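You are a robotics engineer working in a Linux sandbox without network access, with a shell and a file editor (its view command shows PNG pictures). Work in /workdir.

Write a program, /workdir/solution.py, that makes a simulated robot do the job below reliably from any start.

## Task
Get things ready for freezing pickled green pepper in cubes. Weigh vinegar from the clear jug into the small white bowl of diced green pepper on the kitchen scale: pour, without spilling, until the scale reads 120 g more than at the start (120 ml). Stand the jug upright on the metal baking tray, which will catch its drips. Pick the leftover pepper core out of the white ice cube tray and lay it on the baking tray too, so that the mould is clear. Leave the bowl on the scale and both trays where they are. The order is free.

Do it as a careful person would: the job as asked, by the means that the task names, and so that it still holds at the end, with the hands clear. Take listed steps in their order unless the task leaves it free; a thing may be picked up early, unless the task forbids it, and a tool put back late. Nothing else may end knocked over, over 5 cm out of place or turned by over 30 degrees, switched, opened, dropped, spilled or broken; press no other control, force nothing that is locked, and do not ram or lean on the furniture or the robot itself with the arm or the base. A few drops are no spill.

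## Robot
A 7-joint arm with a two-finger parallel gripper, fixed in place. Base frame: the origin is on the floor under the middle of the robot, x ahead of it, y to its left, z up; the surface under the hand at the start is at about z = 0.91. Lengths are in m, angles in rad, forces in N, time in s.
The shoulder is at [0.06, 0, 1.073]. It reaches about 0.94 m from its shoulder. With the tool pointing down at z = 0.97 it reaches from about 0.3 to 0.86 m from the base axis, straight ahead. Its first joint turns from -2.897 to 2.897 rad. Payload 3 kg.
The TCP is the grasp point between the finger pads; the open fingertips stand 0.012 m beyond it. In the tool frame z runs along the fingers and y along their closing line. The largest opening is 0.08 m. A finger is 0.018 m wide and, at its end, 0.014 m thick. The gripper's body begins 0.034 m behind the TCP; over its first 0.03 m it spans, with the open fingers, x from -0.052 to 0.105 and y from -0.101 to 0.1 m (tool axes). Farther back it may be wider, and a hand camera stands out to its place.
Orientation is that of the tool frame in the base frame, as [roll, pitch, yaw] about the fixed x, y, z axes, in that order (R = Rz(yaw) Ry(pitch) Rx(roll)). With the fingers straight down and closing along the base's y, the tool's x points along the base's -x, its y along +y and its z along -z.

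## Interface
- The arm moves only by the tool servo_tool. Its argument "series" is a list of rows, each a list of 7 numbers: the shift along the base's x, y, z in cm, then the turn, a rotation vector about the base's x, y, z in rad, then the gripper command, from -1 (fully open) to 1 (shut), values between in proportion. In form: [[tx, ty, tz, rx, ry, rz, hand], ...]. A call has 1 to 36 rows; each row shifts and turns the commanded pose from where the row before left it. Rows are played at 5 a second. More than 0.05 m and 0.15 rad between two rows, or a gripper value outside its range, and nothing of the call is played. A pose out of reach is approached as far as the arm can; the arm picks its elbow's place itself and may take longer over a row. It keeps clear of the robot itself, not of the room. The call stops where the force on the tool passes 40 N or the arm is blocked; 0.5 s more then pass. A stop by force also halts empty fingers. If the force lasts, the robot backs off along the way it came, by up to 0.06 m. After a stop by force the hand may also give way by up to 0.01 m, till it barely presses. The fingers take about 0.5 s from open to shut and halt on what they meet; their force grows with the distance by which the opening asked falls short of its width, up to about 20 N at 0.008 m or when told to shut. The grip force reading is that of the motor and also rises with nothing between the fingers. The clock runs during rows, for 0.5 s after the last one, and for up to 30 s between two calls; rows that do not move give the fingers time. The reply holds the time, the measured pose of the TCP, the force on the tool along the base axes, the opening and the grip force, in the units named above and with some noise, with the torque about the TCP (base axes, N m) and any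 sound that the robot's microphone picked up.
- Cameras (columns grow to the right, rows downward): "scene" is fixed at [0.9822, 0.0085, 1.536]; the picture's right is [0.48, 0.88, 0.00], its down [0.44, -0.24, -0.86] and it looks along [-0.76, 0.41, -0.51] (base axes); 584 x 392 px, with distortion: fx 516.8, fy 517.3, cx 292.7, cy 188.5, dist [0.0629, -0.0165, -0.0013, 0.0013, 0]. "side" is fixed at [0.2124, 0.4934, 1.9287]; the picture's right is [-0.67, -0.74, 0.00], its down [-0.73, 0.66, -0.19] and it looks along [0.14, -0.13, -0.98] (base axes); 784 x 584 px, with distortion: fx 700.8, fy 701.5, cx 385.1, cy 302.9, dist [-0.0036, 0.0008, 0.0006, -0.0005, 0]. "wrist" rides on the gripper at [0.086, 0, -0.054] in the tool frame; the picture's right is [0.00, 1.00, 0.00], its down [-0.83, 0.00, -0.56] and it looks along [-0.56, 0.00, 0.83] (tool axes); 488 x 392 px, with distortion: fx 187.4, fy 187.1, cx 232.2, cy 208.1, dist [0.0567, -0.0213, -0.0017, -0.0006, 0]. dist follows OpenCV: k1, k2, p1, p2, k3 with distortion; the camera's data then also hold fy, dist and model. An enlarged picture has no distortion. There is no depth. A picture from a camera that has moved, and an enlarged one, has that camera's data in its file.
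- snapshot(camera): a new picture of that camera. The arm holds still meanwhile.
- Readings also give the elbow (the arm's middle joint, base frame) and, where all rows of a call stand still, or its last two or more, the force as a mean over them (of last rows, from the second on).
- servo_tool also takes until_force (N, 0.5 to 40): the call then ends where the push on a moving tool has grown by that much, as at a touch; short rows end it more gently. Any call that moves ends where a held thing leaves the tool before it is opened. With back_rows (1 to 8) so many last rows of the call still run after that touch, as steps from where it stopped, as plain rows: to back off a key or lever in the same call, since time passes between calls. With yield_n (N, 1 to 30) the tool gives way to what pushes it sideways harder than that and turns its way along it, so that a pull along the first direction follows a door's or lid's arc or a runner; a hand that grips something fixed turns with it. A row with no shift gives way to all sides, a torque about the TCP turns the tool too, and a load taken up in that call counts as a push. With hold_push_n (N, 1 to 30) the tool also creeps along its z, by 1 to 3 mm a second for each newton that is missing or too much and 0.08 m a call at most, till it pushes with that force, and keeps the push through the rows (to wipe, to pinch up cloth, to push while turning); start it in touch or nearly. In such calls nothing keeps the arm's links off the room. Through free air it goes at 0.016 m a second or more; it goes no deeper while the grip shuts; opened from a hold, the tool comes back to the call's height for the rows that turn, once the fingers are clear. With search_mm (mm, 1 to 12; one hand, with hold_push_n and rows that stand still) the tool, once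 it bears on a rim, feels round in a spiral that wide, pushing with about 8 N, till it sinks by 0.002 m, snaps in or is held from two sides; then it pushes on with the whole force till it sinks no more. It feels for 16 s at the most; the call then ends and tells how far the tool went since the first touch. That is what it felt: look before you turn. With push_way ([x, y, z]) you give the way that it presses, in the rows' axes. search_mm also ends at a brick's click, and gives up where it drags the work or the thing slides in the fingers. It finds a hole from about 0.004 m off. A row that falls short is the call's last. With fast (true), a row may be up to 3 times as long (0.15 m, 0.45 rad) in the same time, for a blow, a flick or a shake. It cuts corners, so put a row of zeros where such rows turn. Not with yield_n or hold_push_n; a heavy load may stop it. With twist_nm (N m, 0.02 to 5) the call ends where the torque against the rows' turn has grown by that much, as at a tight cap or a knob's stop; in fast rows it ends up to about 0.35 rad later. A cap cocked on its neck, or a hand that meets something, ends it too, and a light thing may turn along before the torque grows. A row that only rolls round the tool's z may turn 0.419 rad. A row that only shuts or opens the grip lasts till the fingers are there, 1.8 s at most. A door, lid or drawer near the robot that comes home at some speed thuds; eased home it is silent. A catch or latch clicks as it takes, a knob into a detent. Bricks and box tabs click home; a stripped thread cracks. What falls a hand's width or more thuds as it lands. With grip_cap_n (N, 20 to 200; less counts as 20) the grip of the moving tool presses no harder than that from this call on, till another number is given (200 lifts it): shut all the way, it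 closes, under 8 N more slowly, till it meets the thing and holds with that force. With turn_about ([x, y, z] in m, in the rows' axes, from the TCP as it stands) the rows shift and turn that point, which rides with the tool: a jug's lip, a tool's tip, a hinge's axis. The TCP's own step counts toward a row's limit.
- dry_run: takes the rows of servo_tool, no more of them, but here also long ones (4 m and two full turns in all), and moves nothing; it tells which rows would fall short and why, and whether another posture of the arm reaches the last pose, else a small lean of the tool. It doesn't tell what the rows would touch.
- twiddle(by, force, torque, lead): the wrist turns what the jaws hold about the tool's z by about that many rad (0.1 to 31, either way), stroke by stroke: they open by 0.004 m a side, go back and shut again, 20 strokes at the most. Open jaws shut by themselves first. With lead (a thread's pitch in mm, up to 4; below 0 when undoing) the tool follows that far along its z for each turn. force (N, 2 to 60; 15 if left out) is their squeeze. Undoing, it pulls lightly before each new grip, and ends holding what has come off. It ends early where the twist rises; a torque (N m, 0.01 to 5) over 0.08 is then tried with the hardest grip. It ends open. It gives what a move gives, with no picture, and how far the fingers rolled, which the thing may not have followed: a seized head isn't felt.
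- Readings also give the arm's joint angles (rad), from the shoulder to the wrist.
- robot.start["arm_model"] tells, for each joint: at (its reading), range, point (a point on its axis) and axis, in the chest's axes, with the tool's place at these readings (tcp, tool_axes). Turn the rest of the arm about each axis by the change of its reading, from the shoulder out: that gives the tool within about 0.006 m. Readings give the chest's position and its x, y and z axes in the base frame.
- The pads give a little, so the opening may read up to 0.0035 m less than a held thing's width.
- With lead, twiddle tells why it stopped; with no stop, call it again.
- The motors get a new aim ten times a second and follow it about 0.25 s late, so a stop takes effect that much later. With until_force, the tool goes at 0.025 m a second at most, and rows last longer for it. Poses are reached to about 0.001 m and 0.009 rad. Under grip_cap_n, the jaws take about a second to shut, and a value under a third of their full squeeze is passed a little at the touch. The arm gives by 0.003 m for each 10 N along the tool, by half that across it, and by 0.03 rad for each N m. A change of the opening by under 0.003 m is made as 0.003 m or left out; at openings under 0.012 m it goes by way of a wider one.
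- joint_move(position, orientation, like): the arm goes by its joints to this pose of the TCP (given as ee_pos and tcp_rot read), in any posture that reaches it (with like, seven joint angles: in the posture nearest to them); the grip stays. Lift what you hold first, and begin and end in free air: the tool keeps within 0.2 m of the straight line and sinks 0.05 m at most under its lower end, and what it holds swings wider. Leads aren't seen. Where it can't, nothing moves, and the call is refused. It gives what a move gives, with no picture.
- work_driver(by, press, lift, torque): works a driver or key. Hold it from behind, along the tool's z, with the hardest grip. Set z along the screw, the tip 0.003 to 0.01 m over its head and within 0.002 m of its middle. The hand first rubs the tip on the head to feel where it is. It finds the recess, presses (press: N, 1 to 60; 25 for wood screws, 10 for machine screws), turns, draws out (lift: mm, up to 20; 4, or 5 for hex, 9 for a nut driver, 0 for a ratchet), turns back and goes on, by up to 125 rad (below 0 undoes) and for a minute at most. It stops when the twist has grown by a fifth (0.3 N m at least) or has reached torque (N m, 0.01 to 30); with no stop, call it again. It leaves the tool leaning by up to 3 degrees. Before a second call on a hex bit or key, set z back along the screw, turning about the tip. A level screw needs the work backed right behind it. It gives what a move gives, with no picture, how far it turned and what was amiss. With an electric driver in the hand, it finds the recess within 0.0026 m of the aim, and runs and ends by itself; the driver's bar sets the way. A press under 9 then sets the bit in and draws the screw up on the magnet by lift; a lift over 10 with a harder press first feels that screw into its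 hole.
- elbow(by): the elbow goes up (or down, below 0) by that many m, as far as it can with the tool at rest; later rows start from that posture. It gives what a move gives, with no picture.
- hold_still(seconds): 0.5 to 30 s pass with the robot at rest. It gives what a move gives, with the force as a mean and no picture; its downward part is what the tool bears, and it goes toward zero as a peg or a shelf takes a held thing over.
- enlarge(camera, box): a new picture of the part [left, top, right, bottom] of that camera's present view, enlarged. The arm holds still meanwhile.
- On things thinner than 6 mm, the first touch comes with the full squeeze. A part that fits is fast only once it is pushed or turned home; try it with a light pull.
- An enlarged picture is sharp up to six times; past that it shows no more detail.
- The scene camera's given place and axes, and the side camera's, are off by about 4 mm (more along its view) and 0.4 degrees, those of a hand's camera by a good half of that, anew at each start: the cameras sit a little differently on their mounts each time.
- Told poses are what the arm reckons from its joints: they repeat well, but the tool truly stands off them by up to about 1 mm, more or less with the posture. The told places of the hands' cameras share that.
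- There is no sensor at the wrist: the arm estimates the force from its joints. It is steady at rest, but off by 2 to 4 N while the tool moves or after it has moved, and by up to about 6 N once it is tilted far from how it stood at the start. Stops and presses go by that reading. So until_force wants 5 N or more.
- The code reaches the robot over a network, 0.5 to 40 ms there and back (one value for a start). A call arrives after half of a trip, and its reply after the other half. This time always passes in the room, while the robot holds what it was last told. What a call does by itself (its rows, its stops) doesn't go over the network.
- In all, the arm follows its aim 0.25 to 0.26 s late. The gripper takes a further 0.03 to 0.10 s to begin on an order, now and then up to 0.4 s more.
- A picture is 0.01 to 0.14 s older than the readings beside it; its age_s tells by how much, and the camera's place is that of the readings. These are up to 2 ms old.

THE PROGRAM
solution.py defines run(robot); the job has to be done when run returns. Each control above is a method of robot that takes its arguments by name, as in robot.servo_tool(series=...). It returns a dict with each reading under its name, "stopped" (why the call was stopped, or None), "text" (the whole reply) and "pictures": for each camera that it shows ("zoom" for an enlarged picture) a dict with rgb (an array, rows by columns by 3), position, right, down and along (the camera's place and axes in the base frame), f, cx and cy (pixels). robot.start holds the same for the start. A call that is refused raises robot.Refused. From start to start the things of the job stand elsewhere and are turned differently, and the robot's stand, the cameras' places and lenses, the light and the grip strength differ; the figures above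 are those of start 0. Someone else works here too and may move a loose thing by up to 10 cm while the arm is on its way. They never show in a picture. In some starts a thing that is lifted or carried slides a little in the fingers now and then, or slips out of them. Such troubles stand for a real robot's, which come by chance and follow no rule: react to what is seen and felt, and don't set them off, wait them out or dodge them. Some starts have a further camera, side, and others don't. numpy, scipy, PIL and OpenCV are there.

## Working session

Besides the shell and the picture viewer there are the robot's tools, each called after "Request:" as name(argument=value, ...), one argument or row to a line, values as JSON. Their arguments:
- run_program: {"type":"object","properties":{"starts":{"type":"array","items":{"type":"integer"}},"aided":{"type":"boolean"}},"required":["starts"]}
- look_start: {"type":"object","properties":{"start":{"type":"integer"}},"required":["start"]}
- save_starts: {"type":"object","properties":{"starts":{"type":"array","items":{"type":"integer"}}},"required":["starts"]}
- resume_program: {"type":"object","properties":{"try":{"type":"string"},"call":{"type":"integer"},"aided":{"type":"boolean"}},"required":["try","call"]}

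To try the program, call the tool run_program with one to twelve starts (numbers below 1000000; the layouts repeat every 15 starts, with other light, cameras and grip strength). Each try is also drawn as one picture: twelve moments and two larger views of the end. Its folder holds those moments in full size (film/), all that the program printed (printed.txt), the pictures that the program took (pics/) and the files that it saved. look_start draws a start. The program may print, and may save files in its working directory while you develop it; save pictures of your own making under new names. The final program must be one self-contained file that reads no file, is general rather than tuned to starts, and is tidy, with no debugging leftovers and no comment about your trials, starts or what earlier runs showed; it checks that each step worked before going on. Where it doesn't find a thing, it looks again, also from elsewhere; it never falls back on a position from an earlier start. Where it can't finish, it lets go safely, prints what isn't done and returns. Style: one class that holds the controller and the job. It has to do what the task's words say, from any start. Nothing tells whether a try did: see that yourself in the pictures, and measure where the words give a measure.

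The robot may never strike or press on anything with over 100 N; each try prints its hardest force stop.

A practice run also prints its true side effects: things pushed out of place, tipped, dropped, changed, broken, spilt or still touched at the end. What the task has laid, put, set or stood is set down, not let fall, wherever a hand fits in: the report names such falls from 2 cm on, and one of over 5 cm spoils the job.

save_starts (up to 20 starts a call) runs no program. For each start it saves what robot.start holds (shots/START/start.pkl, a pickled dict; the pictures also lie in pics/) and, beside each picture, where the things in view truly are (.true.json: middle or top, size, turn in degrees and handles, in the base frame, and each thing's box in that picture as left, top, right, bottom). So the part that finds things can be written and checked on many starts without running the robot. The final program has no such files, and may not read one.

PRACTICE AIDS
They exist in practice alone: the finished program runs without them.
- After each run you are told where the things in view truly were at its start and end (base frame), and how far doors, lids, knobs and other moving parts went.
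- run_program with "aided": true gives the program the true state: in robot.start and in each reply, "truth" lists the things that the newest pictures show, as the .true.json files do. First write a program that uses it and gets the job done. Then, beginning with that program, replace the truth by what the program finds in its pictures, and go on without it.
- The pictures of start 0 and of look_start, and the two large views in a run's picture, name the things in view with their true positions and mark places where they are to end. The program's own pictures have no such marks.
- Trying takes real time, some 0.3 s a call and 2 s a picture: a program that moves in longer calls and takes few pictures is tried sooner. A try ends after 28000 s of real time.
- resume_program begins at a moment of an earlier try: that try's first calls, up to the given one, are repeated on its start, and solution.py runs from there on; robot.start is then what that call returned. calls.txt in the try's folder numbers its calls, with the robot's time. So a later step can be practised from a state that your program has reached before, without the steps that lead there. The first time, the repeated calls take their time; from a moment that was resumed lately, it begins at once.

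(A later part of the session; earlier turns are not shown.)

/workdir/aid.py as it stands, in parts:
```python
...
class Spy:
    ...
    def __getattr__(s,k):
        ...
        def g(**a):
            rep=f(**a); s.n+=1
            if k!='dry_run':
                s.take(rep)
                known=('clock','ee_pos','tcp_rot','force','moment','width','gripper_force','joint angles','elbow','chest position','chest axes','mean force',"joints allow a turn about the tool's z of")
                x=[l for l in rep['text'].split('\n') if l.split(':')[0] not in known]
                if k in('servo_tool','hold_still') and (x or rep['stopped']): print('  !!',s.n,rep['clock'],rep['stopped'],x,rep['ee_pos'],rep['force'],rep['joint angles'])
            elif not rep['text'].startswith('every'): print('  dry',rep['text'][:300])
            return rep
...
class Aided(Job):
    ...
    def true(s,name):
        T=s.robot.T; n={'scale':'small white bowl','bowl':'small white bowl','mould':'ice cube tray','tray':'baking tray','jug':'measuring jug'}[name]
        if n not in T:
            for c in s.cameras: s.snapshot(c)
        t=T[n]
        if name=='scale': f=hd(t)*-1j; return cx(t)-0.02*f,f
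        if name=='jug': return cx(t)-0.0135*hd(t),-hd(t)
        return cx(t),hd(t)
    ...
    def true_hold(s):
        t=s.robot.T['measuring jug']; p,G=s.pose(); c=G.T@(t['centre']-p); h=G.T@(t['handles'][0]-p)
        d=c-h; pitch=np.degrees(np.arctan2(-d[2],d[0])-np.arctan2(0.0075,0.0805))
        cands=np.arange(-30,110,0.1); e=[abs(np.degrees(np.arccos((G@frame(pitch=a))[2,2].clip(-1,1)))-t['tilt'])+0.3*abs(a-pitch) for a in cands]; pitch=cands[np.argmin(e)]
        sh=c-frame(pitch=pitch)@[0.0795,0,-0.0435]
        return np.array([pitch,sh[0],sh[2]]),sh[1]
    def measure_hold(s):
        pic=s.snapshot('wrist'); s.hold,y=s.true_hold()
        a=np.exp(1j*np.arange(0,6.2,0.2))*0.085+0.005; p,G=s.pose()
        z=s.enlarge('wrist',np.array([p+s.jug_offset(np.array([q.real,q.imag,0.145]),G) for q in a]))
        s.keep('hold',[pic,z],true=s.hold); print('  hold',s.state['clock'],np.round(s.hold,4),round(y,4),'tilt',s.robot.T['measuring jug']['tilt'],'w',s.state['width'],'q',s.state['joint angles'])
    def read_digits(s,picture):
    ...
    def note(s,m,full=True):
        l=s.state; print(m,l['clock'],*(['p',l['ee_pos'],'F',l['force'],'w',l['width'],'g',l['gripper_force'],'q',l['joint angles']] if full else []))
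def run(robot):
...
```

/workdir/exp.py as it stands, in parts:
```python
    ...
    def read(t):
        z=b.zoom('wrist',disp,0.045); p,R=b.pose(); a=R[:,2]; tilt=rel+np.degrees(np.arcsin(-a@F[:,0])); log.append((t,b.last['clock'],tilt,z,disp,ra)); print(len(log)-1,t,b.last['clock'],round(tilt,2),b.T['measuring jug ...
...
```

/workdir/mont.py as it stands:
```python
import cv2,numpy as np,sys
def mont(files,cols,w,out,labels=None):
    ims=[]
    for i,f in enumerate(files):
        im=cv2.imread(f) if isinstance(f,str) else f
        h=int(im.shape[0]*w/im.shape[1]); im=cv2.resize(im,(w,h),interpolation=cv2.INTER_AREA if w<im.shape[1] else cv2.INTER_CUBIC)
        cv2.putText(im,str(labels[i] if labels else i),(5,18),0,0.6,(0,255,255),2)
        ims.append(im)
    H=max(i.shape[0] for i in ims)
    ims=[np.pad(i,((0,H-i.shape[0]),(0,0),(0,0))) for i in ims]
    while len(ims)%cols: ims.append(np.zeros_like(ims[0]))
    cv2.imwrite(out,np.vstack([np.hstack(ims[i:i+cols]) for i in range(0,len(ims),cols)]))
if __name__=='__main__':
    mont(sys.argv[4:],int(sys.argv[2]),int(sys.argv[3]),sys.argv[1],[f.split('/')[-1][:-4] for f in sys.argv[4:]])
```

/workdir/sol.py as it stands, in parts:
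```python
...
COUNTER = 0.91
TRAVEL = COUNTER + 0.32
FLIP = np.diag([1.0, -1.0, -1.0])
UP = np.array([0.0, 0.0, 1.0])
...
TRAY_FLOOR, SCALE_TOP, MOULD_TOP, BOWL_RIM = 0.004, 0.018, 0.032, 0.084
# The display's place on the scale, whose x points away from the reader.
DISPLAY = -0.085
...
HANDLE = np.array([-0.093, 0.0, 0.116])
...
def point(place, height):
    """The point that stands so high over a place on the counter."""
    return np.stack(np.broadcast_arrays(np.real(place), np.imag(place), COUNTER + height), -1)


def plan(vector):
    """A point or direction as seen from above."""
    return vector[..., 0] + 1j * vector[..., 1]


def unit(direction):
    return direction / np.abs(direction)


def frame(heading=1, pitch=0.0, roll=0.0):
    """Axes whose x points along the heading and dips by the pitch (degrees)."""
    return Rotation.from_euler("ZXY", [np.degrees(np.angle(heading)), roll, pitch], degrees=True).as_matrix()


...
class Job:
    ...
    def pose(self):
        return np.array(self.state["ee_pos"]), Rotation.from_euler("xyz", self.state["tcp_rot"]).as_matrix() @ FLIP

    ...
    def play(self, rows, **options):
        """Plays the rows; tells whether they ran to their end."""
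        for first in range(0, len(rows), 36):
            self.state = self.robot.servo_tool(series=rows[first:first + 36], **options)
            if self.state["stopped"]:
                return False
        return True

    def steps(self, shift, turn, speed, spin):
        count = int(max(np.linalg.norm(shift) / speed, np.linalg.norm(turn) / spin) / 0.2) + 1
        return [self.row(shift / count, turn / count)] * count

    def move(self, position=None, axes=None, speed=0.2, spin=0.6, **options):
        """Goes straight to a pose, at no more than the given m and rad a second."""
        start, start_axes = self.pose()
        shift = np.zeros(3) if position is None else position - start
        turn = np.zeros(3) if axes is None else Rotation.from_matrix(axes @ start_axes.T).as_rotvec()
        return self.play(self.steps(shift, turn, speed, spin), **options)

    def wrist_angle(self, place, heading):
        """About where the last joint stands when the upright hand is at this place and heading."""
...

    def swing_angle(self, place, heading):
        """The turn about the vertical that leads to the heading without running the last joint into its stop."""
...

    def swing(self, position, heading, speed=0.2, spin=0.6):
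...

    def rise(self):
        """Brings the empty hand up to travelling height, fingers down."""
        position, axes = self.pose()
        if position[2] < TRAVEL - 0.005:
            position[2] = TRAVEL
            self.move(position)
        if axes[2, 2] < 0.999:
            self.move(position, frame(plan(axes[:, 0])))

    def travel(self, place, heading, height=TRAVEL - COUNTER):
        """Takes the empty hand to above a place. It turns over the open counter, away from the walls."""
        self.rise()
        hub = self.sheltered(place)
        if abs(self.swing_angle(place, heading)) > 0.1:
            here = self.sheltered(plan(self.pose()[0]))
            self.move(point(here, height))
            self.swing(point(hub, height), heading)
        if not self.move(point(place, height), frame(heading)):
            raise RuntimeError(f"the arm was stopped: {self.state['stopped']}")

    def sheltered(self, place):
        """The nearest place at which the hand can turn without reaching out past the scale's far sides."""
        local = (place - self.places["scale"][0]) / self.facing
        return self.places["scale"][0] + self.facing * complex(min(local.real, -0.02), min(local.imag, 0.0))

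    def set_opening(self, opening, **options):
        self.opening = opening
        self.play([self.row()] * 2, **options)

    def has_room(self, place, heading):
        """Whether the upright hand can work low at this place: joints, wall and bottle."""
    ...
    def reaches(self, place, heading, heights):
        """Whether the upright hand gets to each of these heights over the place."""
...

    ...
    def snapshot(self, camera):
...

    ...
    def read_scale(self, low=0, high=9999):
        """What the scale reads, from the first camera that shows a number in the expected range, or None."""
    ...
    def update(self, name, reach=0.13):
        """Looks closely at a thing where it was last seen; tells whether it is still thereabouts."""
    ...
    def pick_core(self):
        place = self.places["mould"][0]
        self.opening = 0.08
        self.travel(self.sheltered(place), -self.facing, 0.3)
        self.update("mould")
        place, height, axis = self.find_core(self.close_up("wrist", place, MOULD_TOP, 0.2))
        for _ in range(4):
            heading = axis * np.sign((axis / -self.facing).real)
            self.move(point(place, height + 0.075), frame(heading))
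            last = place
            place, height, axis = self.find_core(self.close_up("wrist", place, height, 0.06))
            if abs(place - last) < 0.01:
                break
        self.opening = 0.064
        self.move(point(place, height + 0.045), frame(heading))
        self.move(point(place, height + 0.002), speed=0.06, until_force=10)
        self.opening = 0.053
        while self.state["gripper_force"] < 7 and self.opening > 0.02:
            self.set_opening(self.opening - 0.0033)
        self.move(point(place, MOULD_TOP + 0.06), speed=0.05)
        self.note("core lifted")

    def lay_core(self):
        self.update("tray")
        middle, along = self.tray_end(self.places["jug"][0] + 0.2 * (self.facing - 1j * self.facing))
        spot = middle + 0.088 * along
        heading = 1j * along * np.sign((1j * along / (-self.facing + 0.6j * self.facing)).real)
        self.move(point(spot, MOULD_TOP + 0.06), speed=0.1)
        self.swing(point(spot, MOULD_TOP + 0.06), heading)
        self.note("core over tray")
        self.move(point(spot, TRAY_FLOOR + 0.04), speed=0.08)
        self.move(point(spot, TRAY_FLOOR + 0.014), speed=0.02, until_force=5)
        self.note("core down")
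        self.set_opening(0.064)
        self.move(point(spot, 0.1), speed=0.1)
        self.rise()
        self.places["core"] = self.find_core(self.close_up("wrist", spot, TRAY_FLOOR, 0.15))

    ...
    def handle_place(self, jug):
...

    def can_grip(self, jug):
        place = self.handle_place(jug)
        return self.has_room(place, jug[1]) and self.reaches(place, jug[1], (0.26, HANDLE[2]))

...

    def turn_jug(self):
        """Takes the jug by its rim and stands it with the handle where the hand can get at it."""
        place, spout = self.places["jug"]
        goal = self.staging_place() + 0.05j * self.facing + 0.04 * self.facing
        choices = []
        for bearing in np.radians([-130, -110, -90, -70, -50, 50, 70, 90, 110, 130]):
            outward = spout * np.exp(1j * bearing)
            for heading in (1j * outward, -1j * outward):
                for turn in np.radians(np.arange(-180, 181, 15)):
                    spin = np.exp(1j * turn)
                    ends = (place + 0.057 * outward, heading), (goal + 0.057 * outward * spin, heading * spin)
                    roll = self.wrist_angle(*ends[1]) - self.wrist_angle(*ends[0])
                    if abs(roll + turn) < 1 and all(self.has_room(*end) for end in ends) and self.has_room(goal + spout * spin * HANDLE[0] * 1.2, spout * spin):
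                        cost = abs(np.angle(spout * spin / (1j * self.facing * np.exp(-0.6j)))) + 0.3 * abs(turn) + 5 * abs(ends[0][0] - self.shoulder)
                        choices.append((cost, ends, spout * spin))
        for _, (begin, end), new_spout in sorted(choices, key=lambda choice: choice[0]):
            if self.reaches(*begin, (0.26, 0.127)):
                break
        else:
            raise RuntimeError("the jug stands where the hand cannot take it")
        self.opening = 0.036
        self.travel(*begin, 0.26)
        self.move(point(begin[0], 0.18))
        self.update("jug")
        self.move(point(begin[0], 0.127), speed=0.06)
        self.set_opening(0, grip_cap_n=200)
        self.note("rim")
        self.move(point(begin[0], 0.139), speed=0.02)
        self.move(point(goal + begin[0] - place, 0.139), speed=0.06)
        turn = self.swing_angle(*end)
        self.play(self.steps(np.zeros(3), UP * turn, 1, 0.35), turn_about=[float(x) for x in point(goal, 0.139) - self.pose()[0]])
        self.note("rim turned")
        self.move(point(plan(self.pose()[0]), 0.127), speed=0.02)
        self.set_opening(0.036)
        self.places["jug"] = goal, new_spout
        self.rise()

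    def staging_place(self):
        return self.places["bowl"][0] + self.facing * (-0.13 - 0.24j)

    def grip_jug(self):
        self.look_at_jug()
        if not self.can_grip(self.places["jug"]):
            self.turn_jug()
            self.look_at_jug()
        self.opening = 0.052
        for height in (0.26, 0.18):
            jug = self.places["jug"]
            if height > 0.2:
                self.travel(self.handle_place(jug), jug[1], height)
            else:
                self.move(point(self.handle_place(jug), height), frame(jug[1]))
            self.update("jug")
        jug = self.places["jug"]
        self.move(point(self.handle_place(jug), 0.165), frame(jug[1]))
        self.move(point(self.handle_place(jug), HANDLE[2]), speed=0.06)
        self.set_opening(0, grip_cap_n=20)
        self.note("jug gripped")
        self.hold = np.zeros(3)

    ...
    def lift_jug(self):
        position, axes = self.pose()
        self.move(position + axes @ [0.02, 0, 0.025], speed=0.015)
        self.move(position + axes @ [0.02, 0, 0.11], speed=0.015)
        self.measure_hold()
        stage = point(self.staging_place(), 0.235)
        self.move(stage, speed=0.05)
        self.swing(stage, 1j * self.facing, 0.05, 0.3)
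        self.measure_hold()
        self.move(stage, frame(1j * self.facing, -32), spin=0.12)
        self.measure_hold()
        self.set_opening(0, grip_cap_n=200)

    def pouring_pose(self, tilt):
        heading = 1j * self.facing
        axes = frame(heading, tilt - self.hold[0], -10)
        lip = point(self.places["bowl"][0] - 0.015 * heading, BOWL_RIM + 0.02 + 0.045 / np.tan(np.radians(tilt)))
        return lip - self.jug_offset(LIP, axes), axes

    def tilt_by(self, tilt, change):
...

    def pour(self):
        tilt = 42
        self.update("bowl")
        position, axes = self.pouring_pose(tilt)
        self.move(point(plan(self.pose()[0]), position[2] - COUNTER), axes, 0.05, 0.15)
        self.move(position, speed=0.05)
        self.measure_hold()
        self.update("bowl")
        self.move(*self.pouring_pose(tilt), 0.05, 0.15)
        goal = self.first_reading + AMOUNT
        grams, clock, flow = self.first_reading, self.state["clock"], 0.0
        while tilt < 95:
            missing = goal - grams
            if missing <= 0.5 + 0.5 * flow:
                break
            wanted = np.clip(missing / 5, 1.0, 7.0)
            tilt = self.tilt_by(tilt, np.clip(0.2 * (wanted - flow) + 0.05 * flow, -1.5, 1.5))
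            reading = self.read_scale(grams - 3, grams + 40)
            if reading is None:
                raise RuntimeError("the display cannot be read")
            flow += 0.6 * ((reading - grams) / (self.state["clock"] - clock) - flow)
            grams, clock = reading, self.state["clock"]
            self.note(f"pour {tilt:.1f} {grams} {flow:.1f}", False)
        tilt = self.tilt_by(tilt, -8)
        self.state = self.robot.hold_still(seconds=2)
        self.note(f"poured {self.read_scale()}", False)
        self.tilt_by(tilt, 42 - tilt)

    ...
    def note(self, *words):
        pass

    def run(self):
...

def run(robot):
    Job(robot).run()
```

```bash
cd /workdir; python3 - <<'E'
s=open('aid.py').read()
s=s.replace("""        if n not in T:
            for c in s.cameras: s.snapshot(c)
""","""        if name=='tray' and 'tray' in T: return complex(*T['tray']['top'][:2]),hd(T['tray'])
        if name=='mould' and n not in T: b,f=s.true('scale'); return b+f*(-0.28+0.059j),f
        if n not in T:
            for c in s.cameras: s.snapshot(c)
""")
open('aid.py','w').write(s)
E
cat sol.py aid.py > solution.py
```

```text
(no output)
```

Request:
run_program(
  starts=[0,14],
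  aided=true,
)

```text
start 0: the program ran to its end; ended at 160 s after 192 calls; force stops 0; side effects: none; picture: runs/013_start0/film.png
truly, at the start (base frame, m): measuring jug middle [0.576, 0.4, 0.982], turned -140.0 degrees; small white bowl middle [0.422, 0.653, 0.961], turned 135.0 degrees; tray top [0.315, 0.27, 0.914], turned 39.0 degrees; red pepper core middle [0.148, 0.489, 0.958], turned -140.0 degrees; baking tray middle [0.315, 0.27, 0.919], turned 39.0 degrees
truly, at the end (base frame, m): measuring jug middle [0.362, 0.293, 0.986], turned -45.0 degrees; small white bowl middle [0.422, 0.653, 0.961], turned 135.0 degrees; tray top [0.315, 0.27, 0.914], turned 39.0 degrees; red pepper core middle [0.246, 0.216, 0.931], turned 129.0 degrees; baking tray middle [0.315, 0.27, 0.919], turned 39.0 degrees; kitchen scale tare button middle [0.386, 0.539, 0.929], slid to -0.0 (shut 0.0, open 0.002); ice cube tray middle [0.168, 0.483, 0.926], turned -135.0 degrees; dish soap flip lid middle [0.733, 0.454, 1.129], turned to -0.0 degrees (shut 0.0, open 150.0)
truly, parts that move: kitchen scale tare button slides from 0 (shut) to 2 (open) mm: -0 at the start, -0 to -0 on the way, -0 at the end; dish soap flip lid turns from 0 (shut) to 150 (open) degrees: -0 at the start, -0 to -0 on the way, -0 at the end
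 now lies on the row's line, as far along as the tool got"] [0.2468, 0.2153, 0.931] [-0.9, 1.8, -0.4] [0.192, -0.801, 0.859, 3.005, 0.771, 0.894, 1.206]
core down 27.4 p [0.2468, 0.2153, 0.931] F [-0.9, 1.8, -0.4] w 0.0399 g 7.8 q [0.192, -0.801, 0.859, 3.005, 0.771, 0.894, 1.206]
  core 31.5 [0.246, 0.216, 0.931] 129.0 1
jug gripped 48.3 p [0.5146, 0.3489, 1.026] F [-1.9, 0.3, 2.0] w 0.022 g 19.5 q [-0.119, 0.171, 0.803, 2.035, -0.143, 0.991, -3.087]
  hold 57.3 [ 3.57e+01  7.00e-04 -2.50e-03] -0.0007 tilt 36 w 0.022 q [-0.105, 0.148, 0.81, 1.759, -0.11, 1.285, -3.11]
  hold 76.0 [ 3.61e+01  8.00e-04 -2.10e-03] 0.0001 tilt 36 w 0.022 q [0.211, 0.099, 0.541, 1.768, -0.052, 1.292, 1.548]
  hold 81.3 [ 6.78e+01 -1.00e-03 -2.90e-03] -0.0001 tilt 36 w 0.022 q [0.086, 0.164, 0.513, 1.738, 0.473, 1.395, 1.269]
  hold 87.7 [ 6.81e+01 -1.30e-03 -2.50e-03] -0.0002 tilt 43 w 0.022 q [0.269, 0.419, 0.602, 1.447, 0.237, 1.173, 1.477]
pour 43.4 69 0.0 89.2
pour 44.8 69 0.0 90.0
pour 46.2 69 0.0 90.7
pour 47.6 69 0.0 91.5
pour 49.0 69 0.0 92.2
pour 50.4 69 0.0 92.9
pour 51.8 69 0.0 93.7
pour 53.2 69 0.0 94.4
pour 54.6 69 0.0 95.2
pour 56.0 69 0.0 95.9
pour 57.4 69 0.0 96.7
pour 58.8 69 0.0 97.4
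pour 60.2 72 2.6 98.1
pour 61.2 77 4.8 98.9
pour 61.9 87 10.5 99.6
pour 61.7 95 10.2 100.4
pour 61.6 99 7.5 101.1
pour 61.9 103 6.0 101.9
pour 62.4 107 5.8 102.6
pour 62.9 111 5.8 103.3
pour 63.4 118 7.6 104.1
pour 63.7 125 9.0 104.8
pour 63.7 131 8.8 105.5
pour 63.8 136 7.3 106.3
pour 64.1 139 5.5 107.0
pour 64.7 143 5.6 107.7
pour 65.3 146 4.5 108.5
pour 66.0 152 6.9 109.2
pour 66.4 164 11.8 110.0
pour 65.6 172 11.6 110.7
pour 64.5 169 2.1 111.4
pour 65.0 182 10.6 112.2
pour 63.7 182 4.2 112.9
pour 63.4 182 1.7 113.6
pour 63.4 182 0.7 114.4
pour 63.6 182 0.3 115.1
pour 63.8 182 0.1 115.8
pour 64.1 182 0.0 116.6
pour 64.4 182 0.0 117.3
pour 64.6 182 0.0 118.1
pour 64.9 182 0.0 118.8
pour 65.2 183 0.9 119.5
pour 65.3 183 0.3 120.3
pour 65.5 183 0.1 121.0
pour 65.7 184 0.9 121.7
pour 65.8 185 1.1 122.5
pour 65.8 185 0.4 123.2
pour 65.9 186 1.0 123.9
pour 66.0 187 1.2 124.7
pour 66.0 189 2.2 125.4
poured 191 129.2
  hold 141.8 [ 7.42e+01 -3.00e-03 -1.18e-02] -0.0006 tilt 34 w 0.022 q [-0.073, -0.365, 0.459, 2.278, 0.777, 1.576, 0.967]
toe down 144.2 p [0.3594, 0.2961, 1.1022] F [-0.4, 2.3, -1.9] w 0.022 g 20.0 q [-0.052, -0.349, 0.494, 2.356, 0.805, 1.478, 0.939]
  hold 149.5 [ 4.17e+01 -2.00e-04 -1.29e-02] -0.0002 tilt 1 w 0.022 q [-0.131, -0.141, 0.429, 2.321, 0.677, 1.4, 0.792]

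start 14: the program ran to its end; ended at 167 s after 192 calls; force stops 0; side effects: none; picture: runs/013_start14/film.png
truly, at the start (base frame, m): measuring jug middle [0.278, 0.71, 0.982], turned 80.0 degrees; small white bowl middle [0.09, 0.778, 0.961], turned 180.0 degrees; tray top [0.3, 0.458, 0.914], turned 180.0 degrees; red pepper core middle [0.012, 0.469, 0.958], turned -95.0 degrees; ice cube tray middle [0.03, 0.478, 0.926], turned -90.0 degrees
truly, at the end (base frame, m): measuring jug middle [0.368, 0.461, 0.986], turned -1.0 degrees; small white bowl middle [0.09, 0.778, 0.961], turned 180.0 degrees; tray top [0.3, 0.458, 0.914], turned 180.0 degrees; red pepper core middle [0.212, 0.45, 0.931], turned -95.0 degrees; baking tray middle [0.3, 0.458, 0.919], turned 180.0 degrees; kitchen scale tare button middle [0.145, 0.672, 0.929], slid to -0.0 (shut 0.0, open 0.002); dish soap flip lid middle [0.45, 0.857, 1.129], turned to -0.0 degrees (shut 0.0, open 150.0); ice cube tray middle [0.03, 0.478, 0.926], turned -90.0 degrees
truly, parts that move: kitchen scale tare button slides from 0 (shut) to 2 (open) mm: -0 at the start, -0 to -0 on the way, -0 at the end; top sink unit drawer slides from 0 (shut) to 475 (open) mm: 0 at the start, 0 to 0 on the way, 0 at the end; dish soap flip lid turns from 0 (shut) to 150 (open) degrees: -0 at the start, -0 to -0 on the way, -0 at the end
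995, 0.079, 1.517, 1.52]
  hold 80.1 [ 3.7e+01 -1.6e-03 -2.9e-03] -0.0001 tilt 38 w 0.022 q [1.23, 0.499, -0.079, 1.18, 0.037, 1.466, 1.161]
  hold 85.5 [ 6.57e+01 -2.20e-03 -2.70e-03] -0.0003 tilt 35 w 0.022 q [0.99, 0.84, 0.082, 0.639, 0.443, 1.918, 1.152]
  !! 78 91.9 None ['out of reach, approached as far as the arm can: row 12 (row 12: the arm is stretched; short by 0.011 m and 0.0 rad)'] [0.2676, 0.7297, 1.1557] [0.4, 2.0, -6.0] [1.141, 0.972, 0.099, 0.401, 0.367, 1.758, 1.232]
  hold 91.9 [ 6.65e+01 -1.90e-03 -2.40e-03] -0.0002 tilt 44 w 0.022 q [1.141, 0.972, 0.099, 0.401, 0.367, 1.758, 1.232]
  !! 82 92.8 None ['out of reach, approached as far as the arm can: row 1 (row 1: the arm is stretched; short by 0.007 m and 0.0 rad)'] [0.2655, 0.7317, 1.1554] [0.7, 1.4, -5.8] [1.141, 0.944, 0.106, 0.452, 0.361, 1.731, 1.229]
pour 43.4 69 0.0 94.0
pour 44.8 69 0.0 94.8
pour 46.2 69 0.0 95.6
pour 47.6 69 0.0 96.5
pour 49.0 69 0.0 97.3
pour 50.4 69 0.0 98.1
pour 51.8 69 0.0 99.1
pour 53.2 69 0.0 99.9
pour 54.6 69 0.0 100.7
pour 56.0 69 0.0 101.5
pour 57.4 69 0.0 102.4
pour 58.8 69 0.0 103.2
pour 60.2 72 2.3 104.0
pour 61.3 84 8.9 104.9
pour 61.3 96 12.6 105.7
pour 60.8 102 9.5 106.5
pour 60.8 105 6.1 107.3
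pour 61.3 108 4.7 108.1
pour 62.0 113 5.6 108.9
pour 62.6 121 8.2 109.7
pour 62.7 128 8.5 110.5
pour 62.8 133 7.2 111.3
pour 63.2 134 3.6 112.1
pour 64.0 139 5.2 112.9
pour 64.6 145 6.6 113.7
pour 65.1 156 10.9 114.5
pour 64.7 174 11.1 116.1
pour 63.7 172 2.9 116.9
pour 63.9 172 1.2 117.7
pour 64.4 174 2.0 118.5
pour 64.7 182 6.8 119.3
pour 64.0 184 3.5 120.9
pour 63.7 184 1.4 121.7
pour 63.7 185 1.3 122.5
pour 63.7 185 0.5 123.3
pour 63.8 186 1.0 124.1
pour 63.8 186 0.4 124.9
pour 64.0 186 0.2 125.7
pour 64.2 186 0.1 126.5
pour 64.4 186 0.0 127.3
pour 64.5 186 0.0 128.2
pour 64.7 187 0.8 129.0
pour 64.8 188 1.1 129.8
poured 188 133.6
  hold 146.5 [ 6.65e+01 -1.90e-03 -2.60e-03] -0.0003 tilt 30 w 0.022 q [0.857, 0.246, -0.073, 1.574, 0.473, 1.773, 0.764]
toe down 149.4 p [0.3727, 0.4584, 1.089] F [1.7, 0.2, 0.0] w 0.022 g 26.0 q [0.857, 0.272, -0.065, 1.669, 0.473, 1.667, 0.716]
  hold 154.7 [ 3.76e+01  1.50e-03 -2.20e-03] -0.0006 tilt 1 w 0.022 q [0.822, 0.503, -0.133, 1.466, 0.476, 1.695, 0.618]
  !! 187 159.8 None ['out of reach, approached as far as the arm can: row 4 (row 4: the arm is stretched; short by 0.033 m and 0.0 rad)'] [0.4962, 0.4565, 1.1973] [0.6, 1.5, -0.9] [0.649, 0.867, -0.03, 0.436, 0.541, 2.3, 0.892]
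  MOVED jug 166.5 (0.005+0.003j) -1
```

```bash
cd /workdir; grep -v ^pour runs/013_start0/printed.txt | cut -c1-420 | head -12;  grep -v ^pour runs/013_start14/printed.txt | cut -c1-330 | head -22; python3 mont.py v/m.png 8 195 $(ls runs/013_start0/pics/1[2-6]*_zoom.png | head -24) $(ls runs/013_start14/pics/1[3-6]*_zoom.png | head -16)
```

```text
first 69 4.0
  core 5.6 [0.148, 0.489, 0.958] -140.0 21
  core 7.2 [0.148, 0.489, 0.958] -140.0 21
core lifted 17.1 p [0.1488, 0.4891, 1.0017] F [-1.2, 0.4, -0.5] w 0.0399 g 7.7 q [0.429, -0.108, 0.953, 2.334, 0.122, 0.874, 0.609]
core over tray 23.9 p [0.2473, 0.2143, 1.0024] F [0.4, 2.0, 0.1] w 0.0399 g 7.9 q [0.185, -0.995, 0.712, 2.916, 0.637, 1.168, 1.229]
  !! 29 27.4 stopped in row 7: the force on the tool changed by as much as was asked; the commanded pose now lies on the row's line, as far along as the tool got ["stopped in row 7: the force on the tool changed by as much as was asked; the commanded pose now lies on the row's line, as far along as the tool got"] [0.2468, 0.2153, 0.931] [-0.9, 1.8, -0.4] [0.192, -0.801, 0.859, 3.005, 0.771, 0.894, 1.206]
core down 27.4 p [0.2468, 0.2153, 0.931] F [-0.9, 1.8, -0.4] w 0.0399 g 7.8 q [0.192, -0.801, 0.859, 3.005, 0.771, 0.894, 1.206]
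  core 31.5 [0.246, 0.216, 0.931] 129.0 1
jug gripped 48.3 p [0.5146, 0.3489, 1.026] F [-1.9, 0.3, 2.0] w 0.022 g 19.5 q [-0.119, 0.171, 0.803, 2.035, -0.143, 0.991, -3.087]
  hold 57.3 [ 3.57e+01  7.00e-04 -2.50e-03] -0.0007 tilt 36 w 0.022 q [-0.105, 0.148, 0.81, 1.759, -0.11, 1.285, -3.11]
  hold 76.0 [ 3.61e+01  8.00e-04 -2.10e-03] 0.0001 tilt 36 w 0.022 q [0.211, 0.099, 0.541, 1.768, -0.052, 1.292, 1.548]
  hold 81.3 [ 6.78e+01 -1.00e-03 -2.90e-03] -0.0001 tilt 36 w 0.022 q [0.086, 0.164, 0.513, 1.738, 0.473, 1.395, 1.269]
first 69 5.1
  core 7.0 [0.012, 0.469, 0.958] -95.0 21
  core 8.7 [0.012, 0.469, 0.958] -95.0 21
  !! 22 16.6 stopped in row 2: the held thing left the tool; the commanded pose is now the measured one ['stopped in row 2: the held thing left the tool; the commanded pose is now the measured one'] [0.0116, 0.4689, 0.9596] [-0.3, 1.9, 0.4] [1.154, -0.072, 0.52, 2.459, 0.052, 0.747, 0.15]
core lifted 18.2 p [0.012, 0.4689, 1.0021] F [0.2, 0.6, -2.1] w 0.0384 g 21.5 q [1.157, -0.155, 0.511, 2.416, 0.099, 0.866, 0.112]
core over tray 21.7 p [0.2119, 0.4579, 1.0017] F [0.7, -0.1, -0.9] w 0.0384 g 21.8 q [0.956, -0.108, 0.291, 2.382, 0.038, 0.866, -0.351]
  !! 28 24.5 stopped in row 6: the force on the tool changed by as much as was asked; the commanded pose now lies on the row's line, as far along as the tool got ["stopped in row 6: the force on the tool changed by as much as was asked; the commanded pose now lies on the row's line, as far along as the tool got"] [0.2122, 0.4579
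core down 24.5 p [0.2122, 0.4579, 0.94] F [0.2, 1.0, 0.5] w 0.0384 g 21.8 q [0.948, 0.009, 0.302, 2.436, -0.007, 0.7, -0.316]
  core 28.8 [0.212, 0.45, 0.931] -95.0 1
  dry would fall short: row 1, 2 (row 1: the arm is stretched; short by 0.13 m and 0.175 rad; no clear posture reaches the last pose from here; it does with the tool turned by [0.524, -0.087, 0.0] rad about the base axes)
rim 38.3 p [0.2267, 0.6683, 1.0377] F [1.6, -0.1, 1.6] w 0.0042 g 25.7 q [1.072, 0.476, 0.319, 1.517, -0.168, 1.164, -0.668]
rim turned 46.2 p [0.2654, 0.7444, 1.0513] F [0.3, 0.2, -6.4] w 0.0038 g 26.2 q [1.278, 0.866, 0.052, 0.808, -0.042, 1.47, 1.054]
  !! 49 50.8 None ['out of reach, approached as far as the arm can: row 2 (row 2: the arm is stretched; short by 0.018 m and 0.0 rad)'] [0.264, 0.7432, 1.0932] [0.9, 2.4, -1.2] [1.29, 1.035, 0.052, 0.393, -0.045, 1.712, 1.047]
  !! 50 52.1 None ['out of reach, approached as far as the arm can: row 1 (row 1: the arm is stretched; short by 0.029 m and 0.0 rad)'] [0.2638, 0.7418, 1.0995] [0.1, 1.6, -0.8] [1.288, 0.998, 0.052, 0.445, -0.044, 1.696, 1.047]
  !! 51 53.0 None ['out of reach, approached as far as the arm can: row 1 (row 1: the arm is stretched; short by 0.029 m and 0.0 rad)'] [0.2635, 0.7405, 1.1029] [0.0, 2.3, -0.9] [1.29, 1.014, 0.051, 0.405, -0.044, 1.717, 1.045]
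  MOVED jug 56.6 (-0.001+0.009j) 3
jug gripped 67.7 p [0.3652, 0.662, 1.0259] F [1.5, 0.0, 1.4] w 0.022 g 18.1 q [1.248, 0.625, -0.152, 1.286, 0.089, 1.234, 1.482]
  hold 76.8 [ 3.19e+01 -0.00e+00 -1.80e-03] -0.0002 tilt 32 w 0.022 q [1.248, 0.632, -0.136, 0.995, 0.079, 1.517, 1.52]
  hold 80.1 [ 3.7e+01 -1.6e-03 -2.9e-03] -0.0001 tilt 38 w 0.022 q [1.23, 0.499, -0.079, 1.18, 0.037, 1.466, 1.161]
  hold 85.5 [ 6.57e+01 -2.20e-03 -2.70e-03] -0.0003 tilt 35 w 0.022 q [0.99, 0.84, 0.082, 0.639, 0.443, 1.918, 1.152]
  !! 78 91.9 None ['out of reach, approached as far as the arm can: row 12 (row 12: the arm is stretched; short by 0.011 m and 0.0 rad)'] [0.2676, 0.7297, 1.1557] [0.4, 2.0, -6.0] [1.141, 0.972, 0.099, 0.401, 0.367, 1.758, 1.232]
  hold 91.9 [ 6.65e+01 -1.90e-03 -2.40e-03] -0.0002 tilt 44 w 0.022 q [1.141, 0.972, 0.099, 0.401, 0.367, 1.758, 1.232]
```

View /workdir/v/m.png

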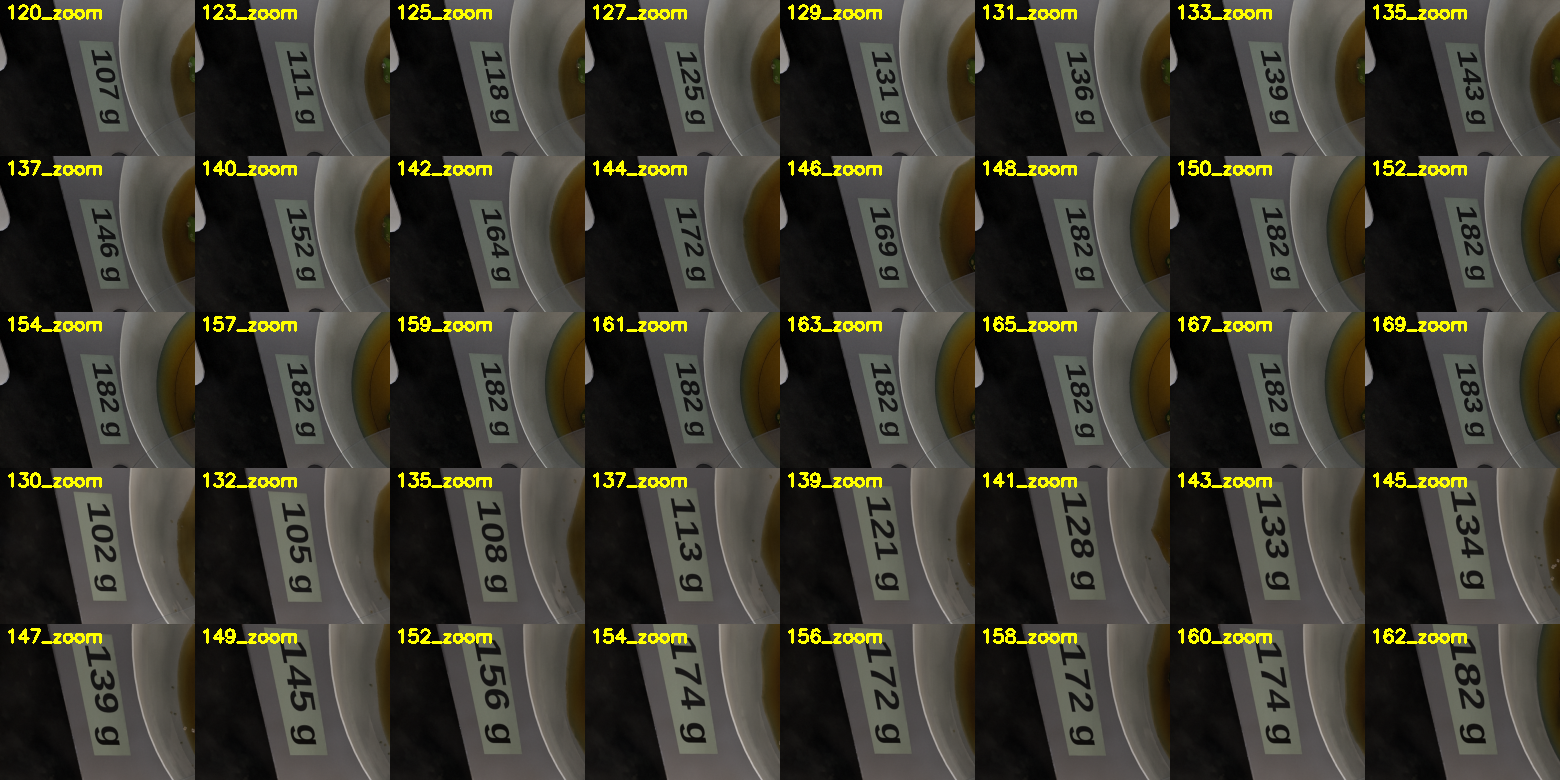

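View /workdir/runs/013_start0/film.png

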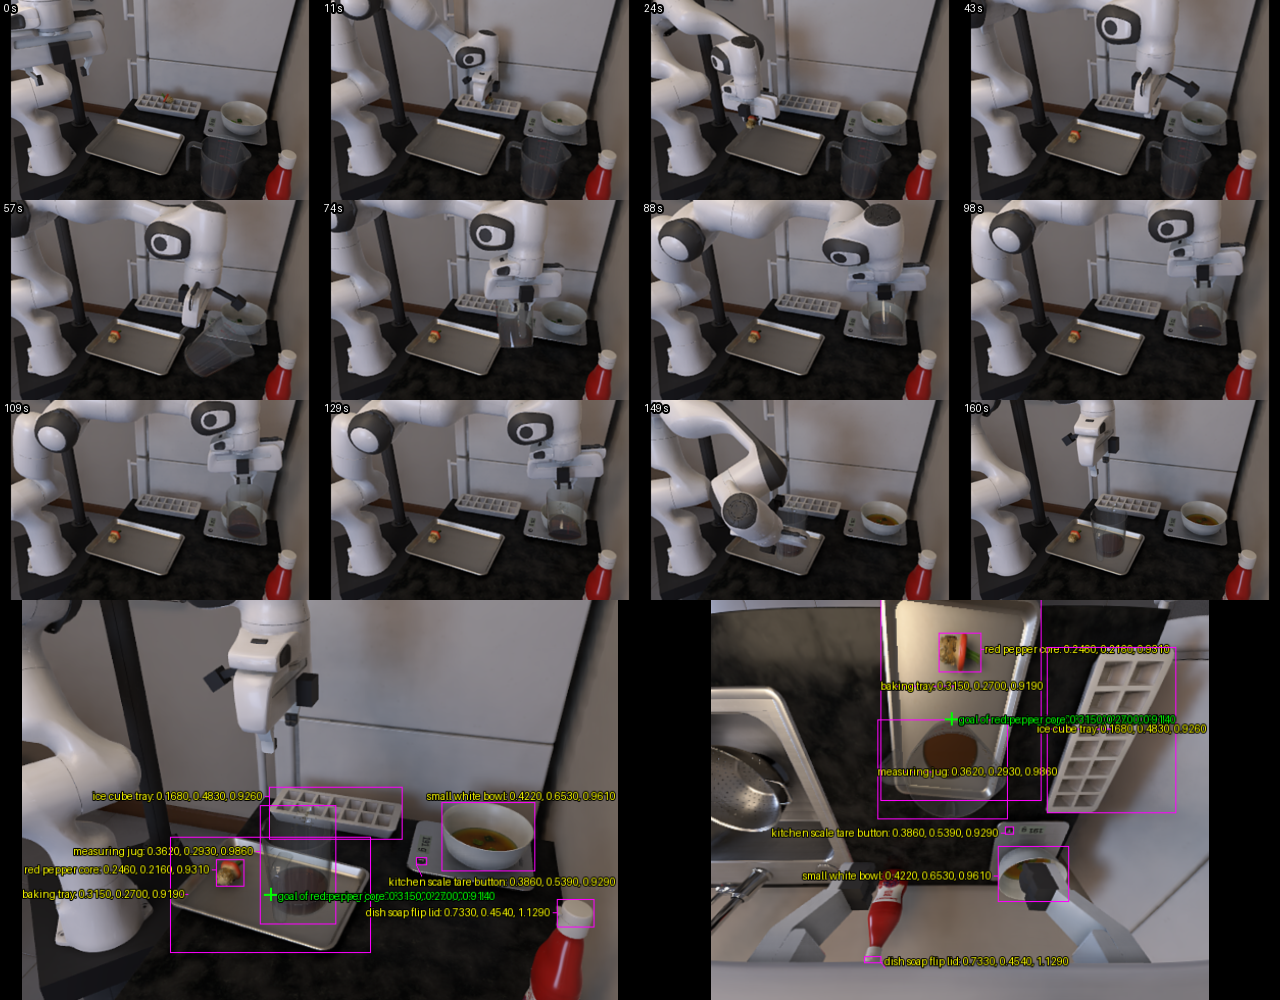

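```bash
cd /workdir
grep -c unread runs/013_*/printed.txt; cat > simpour.py <<'E'
import numpy as np
rng=np.random.default_rng(0)
def trial(onset,k,c,verbose=False):
    S=dict(out=0.,tilt=42.,t=0.)
    def go(ch,dt=0.75):
        for i in range(int(dt/0.05)):
            tl=S['tilt']+ch*np.clip((i*0.05-0.1)/0.3,0,1); ex=max(0,(tl-onset)*k-S['out']); S['f']=c*ex**1.5; S['out']+=S['f']*0.05
            if i==int(dt/0.05)-4: S['seen']=S['out']
        S['tilt']+=ch; S['t']+=dt
    def read(): return int(round(S['seen']+(rng.normal()*3 if 85<S['out']<112 and S['f']>0.3 else rng.normal()*0.4)))
    grams=0;flow=0;n=0
    for rnd in range(4):
        while True:
            missing=120-grams
            if missing<=0.6+0.7*flow: break
            wanted=np.clip(missing/6,1.0,6.0)
            ch=1.0 if grams<2 else 0.045*wanted+0.1*(wanted-flow)
            go(np.clip(ch,-1,1)); r=read(); flow+=0.45*((r-grams)/0.75-flow); grams=r; n+=1
            if verbose: print(round(S['tilt'],1),grams,round(S['f'],1),end=' | ')
        go(-5); go(0,2); grams=read(); flow=0
        if grams>=119: break
        go(4.8)
    return S['out'],n,S['t'],rnd
R=np.array([trial(rng.uniform(52,64),rng.uniform(13,19),rng.uniform(0.035,0.08)) for _ in range(400)])
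print(np.percentile(R,[0,5,50,95,100],axis=0).round(1)); trial(58,16,0.05,True)
E
python3 simpour.py
```

```text
runs/013_start0/printed.txt:0
runs/013_start14/printed.txt:0
[[118.1  41.   37.8   0. ]
 [118.6  49.   40.2   0. ]
 [119.2  56.   45.5   0. ]
 [119.9  62.   50.5   2. ]
 [120.8  64.   56.2   3. ]]
43.0 0 0.0 | 44.0 1 0.0 | 45.0 0 0.0 | 46.0 0 0.0 | 47.0 1 0.0 | 48.0 0 0.0 | 49.0 0 0.0 | 50.0 0 0.0 | 51.0 1 0.0 | 52.0 0 0.0 | 53.0 0 0.0 | 54.0 0 0.0 | 55.0 0 0.0 | 56.0 0 0.0 | 57.0 0 0.0 | 58.0 1 0.0 | 59.0 1 2.8 | 60.0 5 6.9 | 60.6 10 8.4 | 61.0 17 8.5 | 61.2 23 7.4 | 61.4 28 6.3 | 61.6 34 5.6 | 61.7 37 4.9 | 62.0 41 5.1 | 62.3 45 5.4 | 62.6 49 5.7 | 62.9 54 6.0 | 63.2 58 5.9 | 63.5 64 6.0 | 63.7 68 5.5 | 64.0 71 5.5 | 64.3 77 5.9 | 64.5 81 5.6 | 64.8 87 5.6 | 64.9 85 4.9 | 65.5 89 6.6 | 65.9 98 6.9 | 65.7 100 4.2 | 65.6 111 3.1 | 64.9 107 0.2 | 64.9 108 0.3 | 65.0 109 0.4 | 65.1 110 0.6 | 65.1 108 0.7 | 65.5 106 1.6 | 65.9 110 3.1 | 66.0 113 2.8 | 65.9 115 1.9 | 65.8 115 1.2 | 65.8 117 1.0 | 65.7 118 0.7 | 65.7 118 0.6 | 65.8 119 0.6 | 
```

```bash
cd /workdir; python3 - <<'E'
s=open('sol.py').read()
def rep(a,b,c=1):
    global s
    assert a in s,a
    s=s.replace(a,b)
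def between(a,b,new):
    global s
    i=s.index(a); j=s.index(b,i); s=s[:i]+new+s[j:]
rep("TRAVEL = COUNTER + 0.32\n","")
rep("# The display's place","TRAVEL = 0.28\n# The display's place")
between("    def rise(self):","    def set_opening",'''    def rise(self):
        """Brings the empty hand up to travelling height, fingers down."""
        position, axes = self.pose()
        if position[2] < COUNTER + 0.18:
            self.move(point(plan(position), 0.19))
        if position[2] < COUNTER + TRAVEL - 0.005 or axes[2, 2] < 0.999:
            self.move(point(self.drawn_in(plan(position)), TRAVEL), frame(plan(axes[:, 0])))

    def travel(self, place, heading, height=TRAVEL):
        """Takes the empty hand to above a place. It turns over the open counter, away from the walls."""
        self.rise()
        level = max(height, TRAVEL)
        if abs(self.swing_angle(place, heading)) > 0.1:
            self.move(point(self.sheltered(plan(self.pose()[0])), level))
            self.swing(point(self.sheltered(place), level), heading)
        self.move(point(self.drawn_in(place), level), frame(heading))
        if not self.move(point(place, height), frame(heading)):
            raise RuntimeError(f"the arm was stopped: {self.state['stopped']}")

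    def drawn_in(self, place):
        """The nearest place that the upright hand reaches with ease."""
        return self.shoulder + unit(place - self.shoulder) * np.clip(abs(place - self.shoulder), 0.3, 0.68)

    def sheltered(self, place):
        """The nearest place at which the hand can turn without reaching out past the scale's far sides."""
        local = (self.drawn_in(place) - self.places["scale"][0]) / self.facing
        return self.places["scale"][0] + self.facing * complex(min(local.real, -0.02), min(local.imag, 0.0))

''')
rep('''        while self.state["gripper_force"] < 7 and self.opening > 0.02:
            self.set_opening(self.opening - 0.0033)
''','''        while self.state["gripper_force"] < 3 and self.opening > 0.02:
            self.set_opening(self.opening - 0.0032)
            self.note(f"close {self.opening:.4f} {self.state['width']} {self.state['gripper_force']}", False)
''')
rep('''        self.move(point(spot, MOULD_TOP + 0.06), speed=0.1)
        self.swing(point(spot, MOULD_TOP + 0.06), heading)
''','''        self.move(point(self.sheltered(plan(self.pose()[0])), MOULD_TOP + 0.06), speed=0.15)
        self.swing(point(spot, MOULD_TOP + 0.06), heading, 0.15)
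''')
rep("(0.26, HANDLE[2]))","(0.22, HANDLE[2]))")
between("    def turn_jug(self):","    def grip_jug",'''    def turn_jug(self):
        """Takes the jug by its rim and turns it till the hand can get at its handle."""
        place, spout = self.places["jug"]
        choices = []
        for outward in spout * np.exp(1j * np.radians([-130, -110, -90, -70, -50, 50, 70, 90, 110, 130])):
            for heading in (1j * outward, -1j * outward):
                for turn in np.radians(np.arange(-180, 181, 15)):
                    spins = np.exp(1j * np.linspace(0, turn, 7))
                    path = [(place + 0.057 * outward * spin, heading * spin) for spin in spins]
                    handle = self.handle_place((place, spout * spins[-1])), spout * spins[-1]
                    rolls = np.diff([self.wrist_angle(*pose) for pose in path])
                    if abs(rolls).max() < 1 and all(self.has_room(*pose) for pose in (*path, handle)):
                        farthest = max(abs(pose[0] - self.shoulder) for pose in path)
                        cost = farthest + abs(handle[0] - self.shoulder) + 0.02 * abs(turn) + 0.02 * abs(self.wrist_angle(*handle))
                        choices.append((cost, turn, path[0], path[-1]))
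        for _, turn, begin, end in sorted(choices, key=lambda choice: choice[0])[:30]:
            if self.reaches(*begin, (0.19, 0.127)) and self.reaches(*end, (0.19, 0.127)):
                break
        else:
            raise RuntimeError("the jug stands where the hand cannot take it")
        self.opening = 0.036
        self.travel(*begin, 0.19)
        self.update("jug")
        self.move(point(begin[0], 0.127), speed=0.06)
        self.set_opening(0, grip_cap_n=200)
        self.note("rim")
        self.move(point(begin[0], 0.139), speed=0.02)
        self.play(self.steps(np.zeros(3), UP * turn, 1, 0.35), turn_about=[float(x) for x in point(place, 0.139) - self.pose()[0]])
        self.note("rim turned")
        self.move(point(plan(self.pose()[0]), 0.127), speed=0.02)
        self.set_opening(0.036)
        self.places["jug"] = place, spout * np.exp(1j * turn)
        self.rise()

    def pouring_heading(self):
        """Across the arm and along the display, so that the jug does not hide it."""
        return unit(self.places["bowl"][0] - 0.11j * self.facing - self.shoulder) * np.exp(1j * np.radians(80))

    def staging_place(self):
        return self.places["bowl"][0] + self.pouring_heading() * (-0.25 + 0.11j)

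''')
rep('''        for height in (0.26, 0.18):
            jug = self.places["jug"]
            if height > 0.2:
                self.travel(self.handle_place(jug), jug[1], height)
            else:
                self.move(point(self.handle_place(jug), height), frame(jug[1]))
            self.update("jug")
''','''        jug = self.places["jug"]
        self.travel(self.handle_place(jug), jug[1], 0.2)
        self.update("jug")
''')
rep("self.swing(stage, 1j * self.facing, 0.05, 0.3)","self.swing(stage, self.pouring_heading(), 0.05, 0.45)")
rep("frame(1j * self.facing, -32), spin=0.12)","frame(self.pouring_heading(), -37), spin=0.15)")
rep("        heading = 1j * self.facing\n","        heading = self.pouring_heading()\n")
between("        grams, clock, flow = self.first_reading","        tilt = self.tilt_by(tilt, -8)",'''        grams, clock, flow = self.first_reading, self.state["clock"], 0.0
        while tilt < 95:
            missing = goal - grams
            if missing <= 0.3 + 0.6 * flow:
                break
            wanted = np.clip(missing / 6, 1.0, 6.0)
            change = 1.2 if grams < self.first_reading + 2 else 0.045 * wanted + 0.1 * (wanted - flow)
            tilt = self.tilt_by(tilt, max(change, -1))
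            reading = self.read_scale(grams - 12, grams + 40)
            if reading is None:
                raise RuntimeError("the display cannot be read")
            flow += 0.45 * ((reading - grams) / (self.state["clock"] - clock) - flow)
            grams, clock = reading, self.state["clock"]
            self.note(f"pour {tilt:.1f} {grams} {flow:.1f}", False)
''')
rep("        tilt = 42\n","        tilt = 45\n"); rep("42 - tilt","45 - tilt")
open('sol.py','w').write(s)

s=open('aid.py').read()
rep('''        l=s.state; print(m''','''        if m.startswith('pour '):
            h,y=s.true_hold(); print(m.split()[1]+':'+m.split()[2],end=' ')
            if np.abs((h-s.hold)/[3,.003,.003]).max()>1: print('\\n  SLID',np.round(h,4),s.state['clock']); s.hold=h
            return
        l=s.state; print(m''')
rep("print('  hold',s.state['clock'],np.round(s.hold,4),round(y,4),","print('  hold',s.state['clock'],'%.1f %.4f %.4f'%tuple(s.hold),round(y,4),")
rep("x,rep['ee_pos']","[l[:150] for l in x if not l.startswith('stopped')],rep['ee_pos']")
rep("rep['clock'],rep['stopped'],","rep['clock'],str(rep['stopped'])[:60],")
rep("""def run(robot):
    j=Aided(Spy(robot))
    try: j.run()
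    except Exception: print(traceback.format_exc())
""","""def run(robot):
    import io,contextlib
    j=Aided(Spy(robot)); buf=io.StringIO()
    with contextlib.redirect_stdout(buf):
        try: j.run()
        except Exception: print(traceback.format_exc())
    open('out.txt','w').write(buf.getvalue())
""")
open('aid.py','w').write(s)
E
cat sol.py aid.py > solution.py; python3 -c "import solution"
```

```text
(no output)
```

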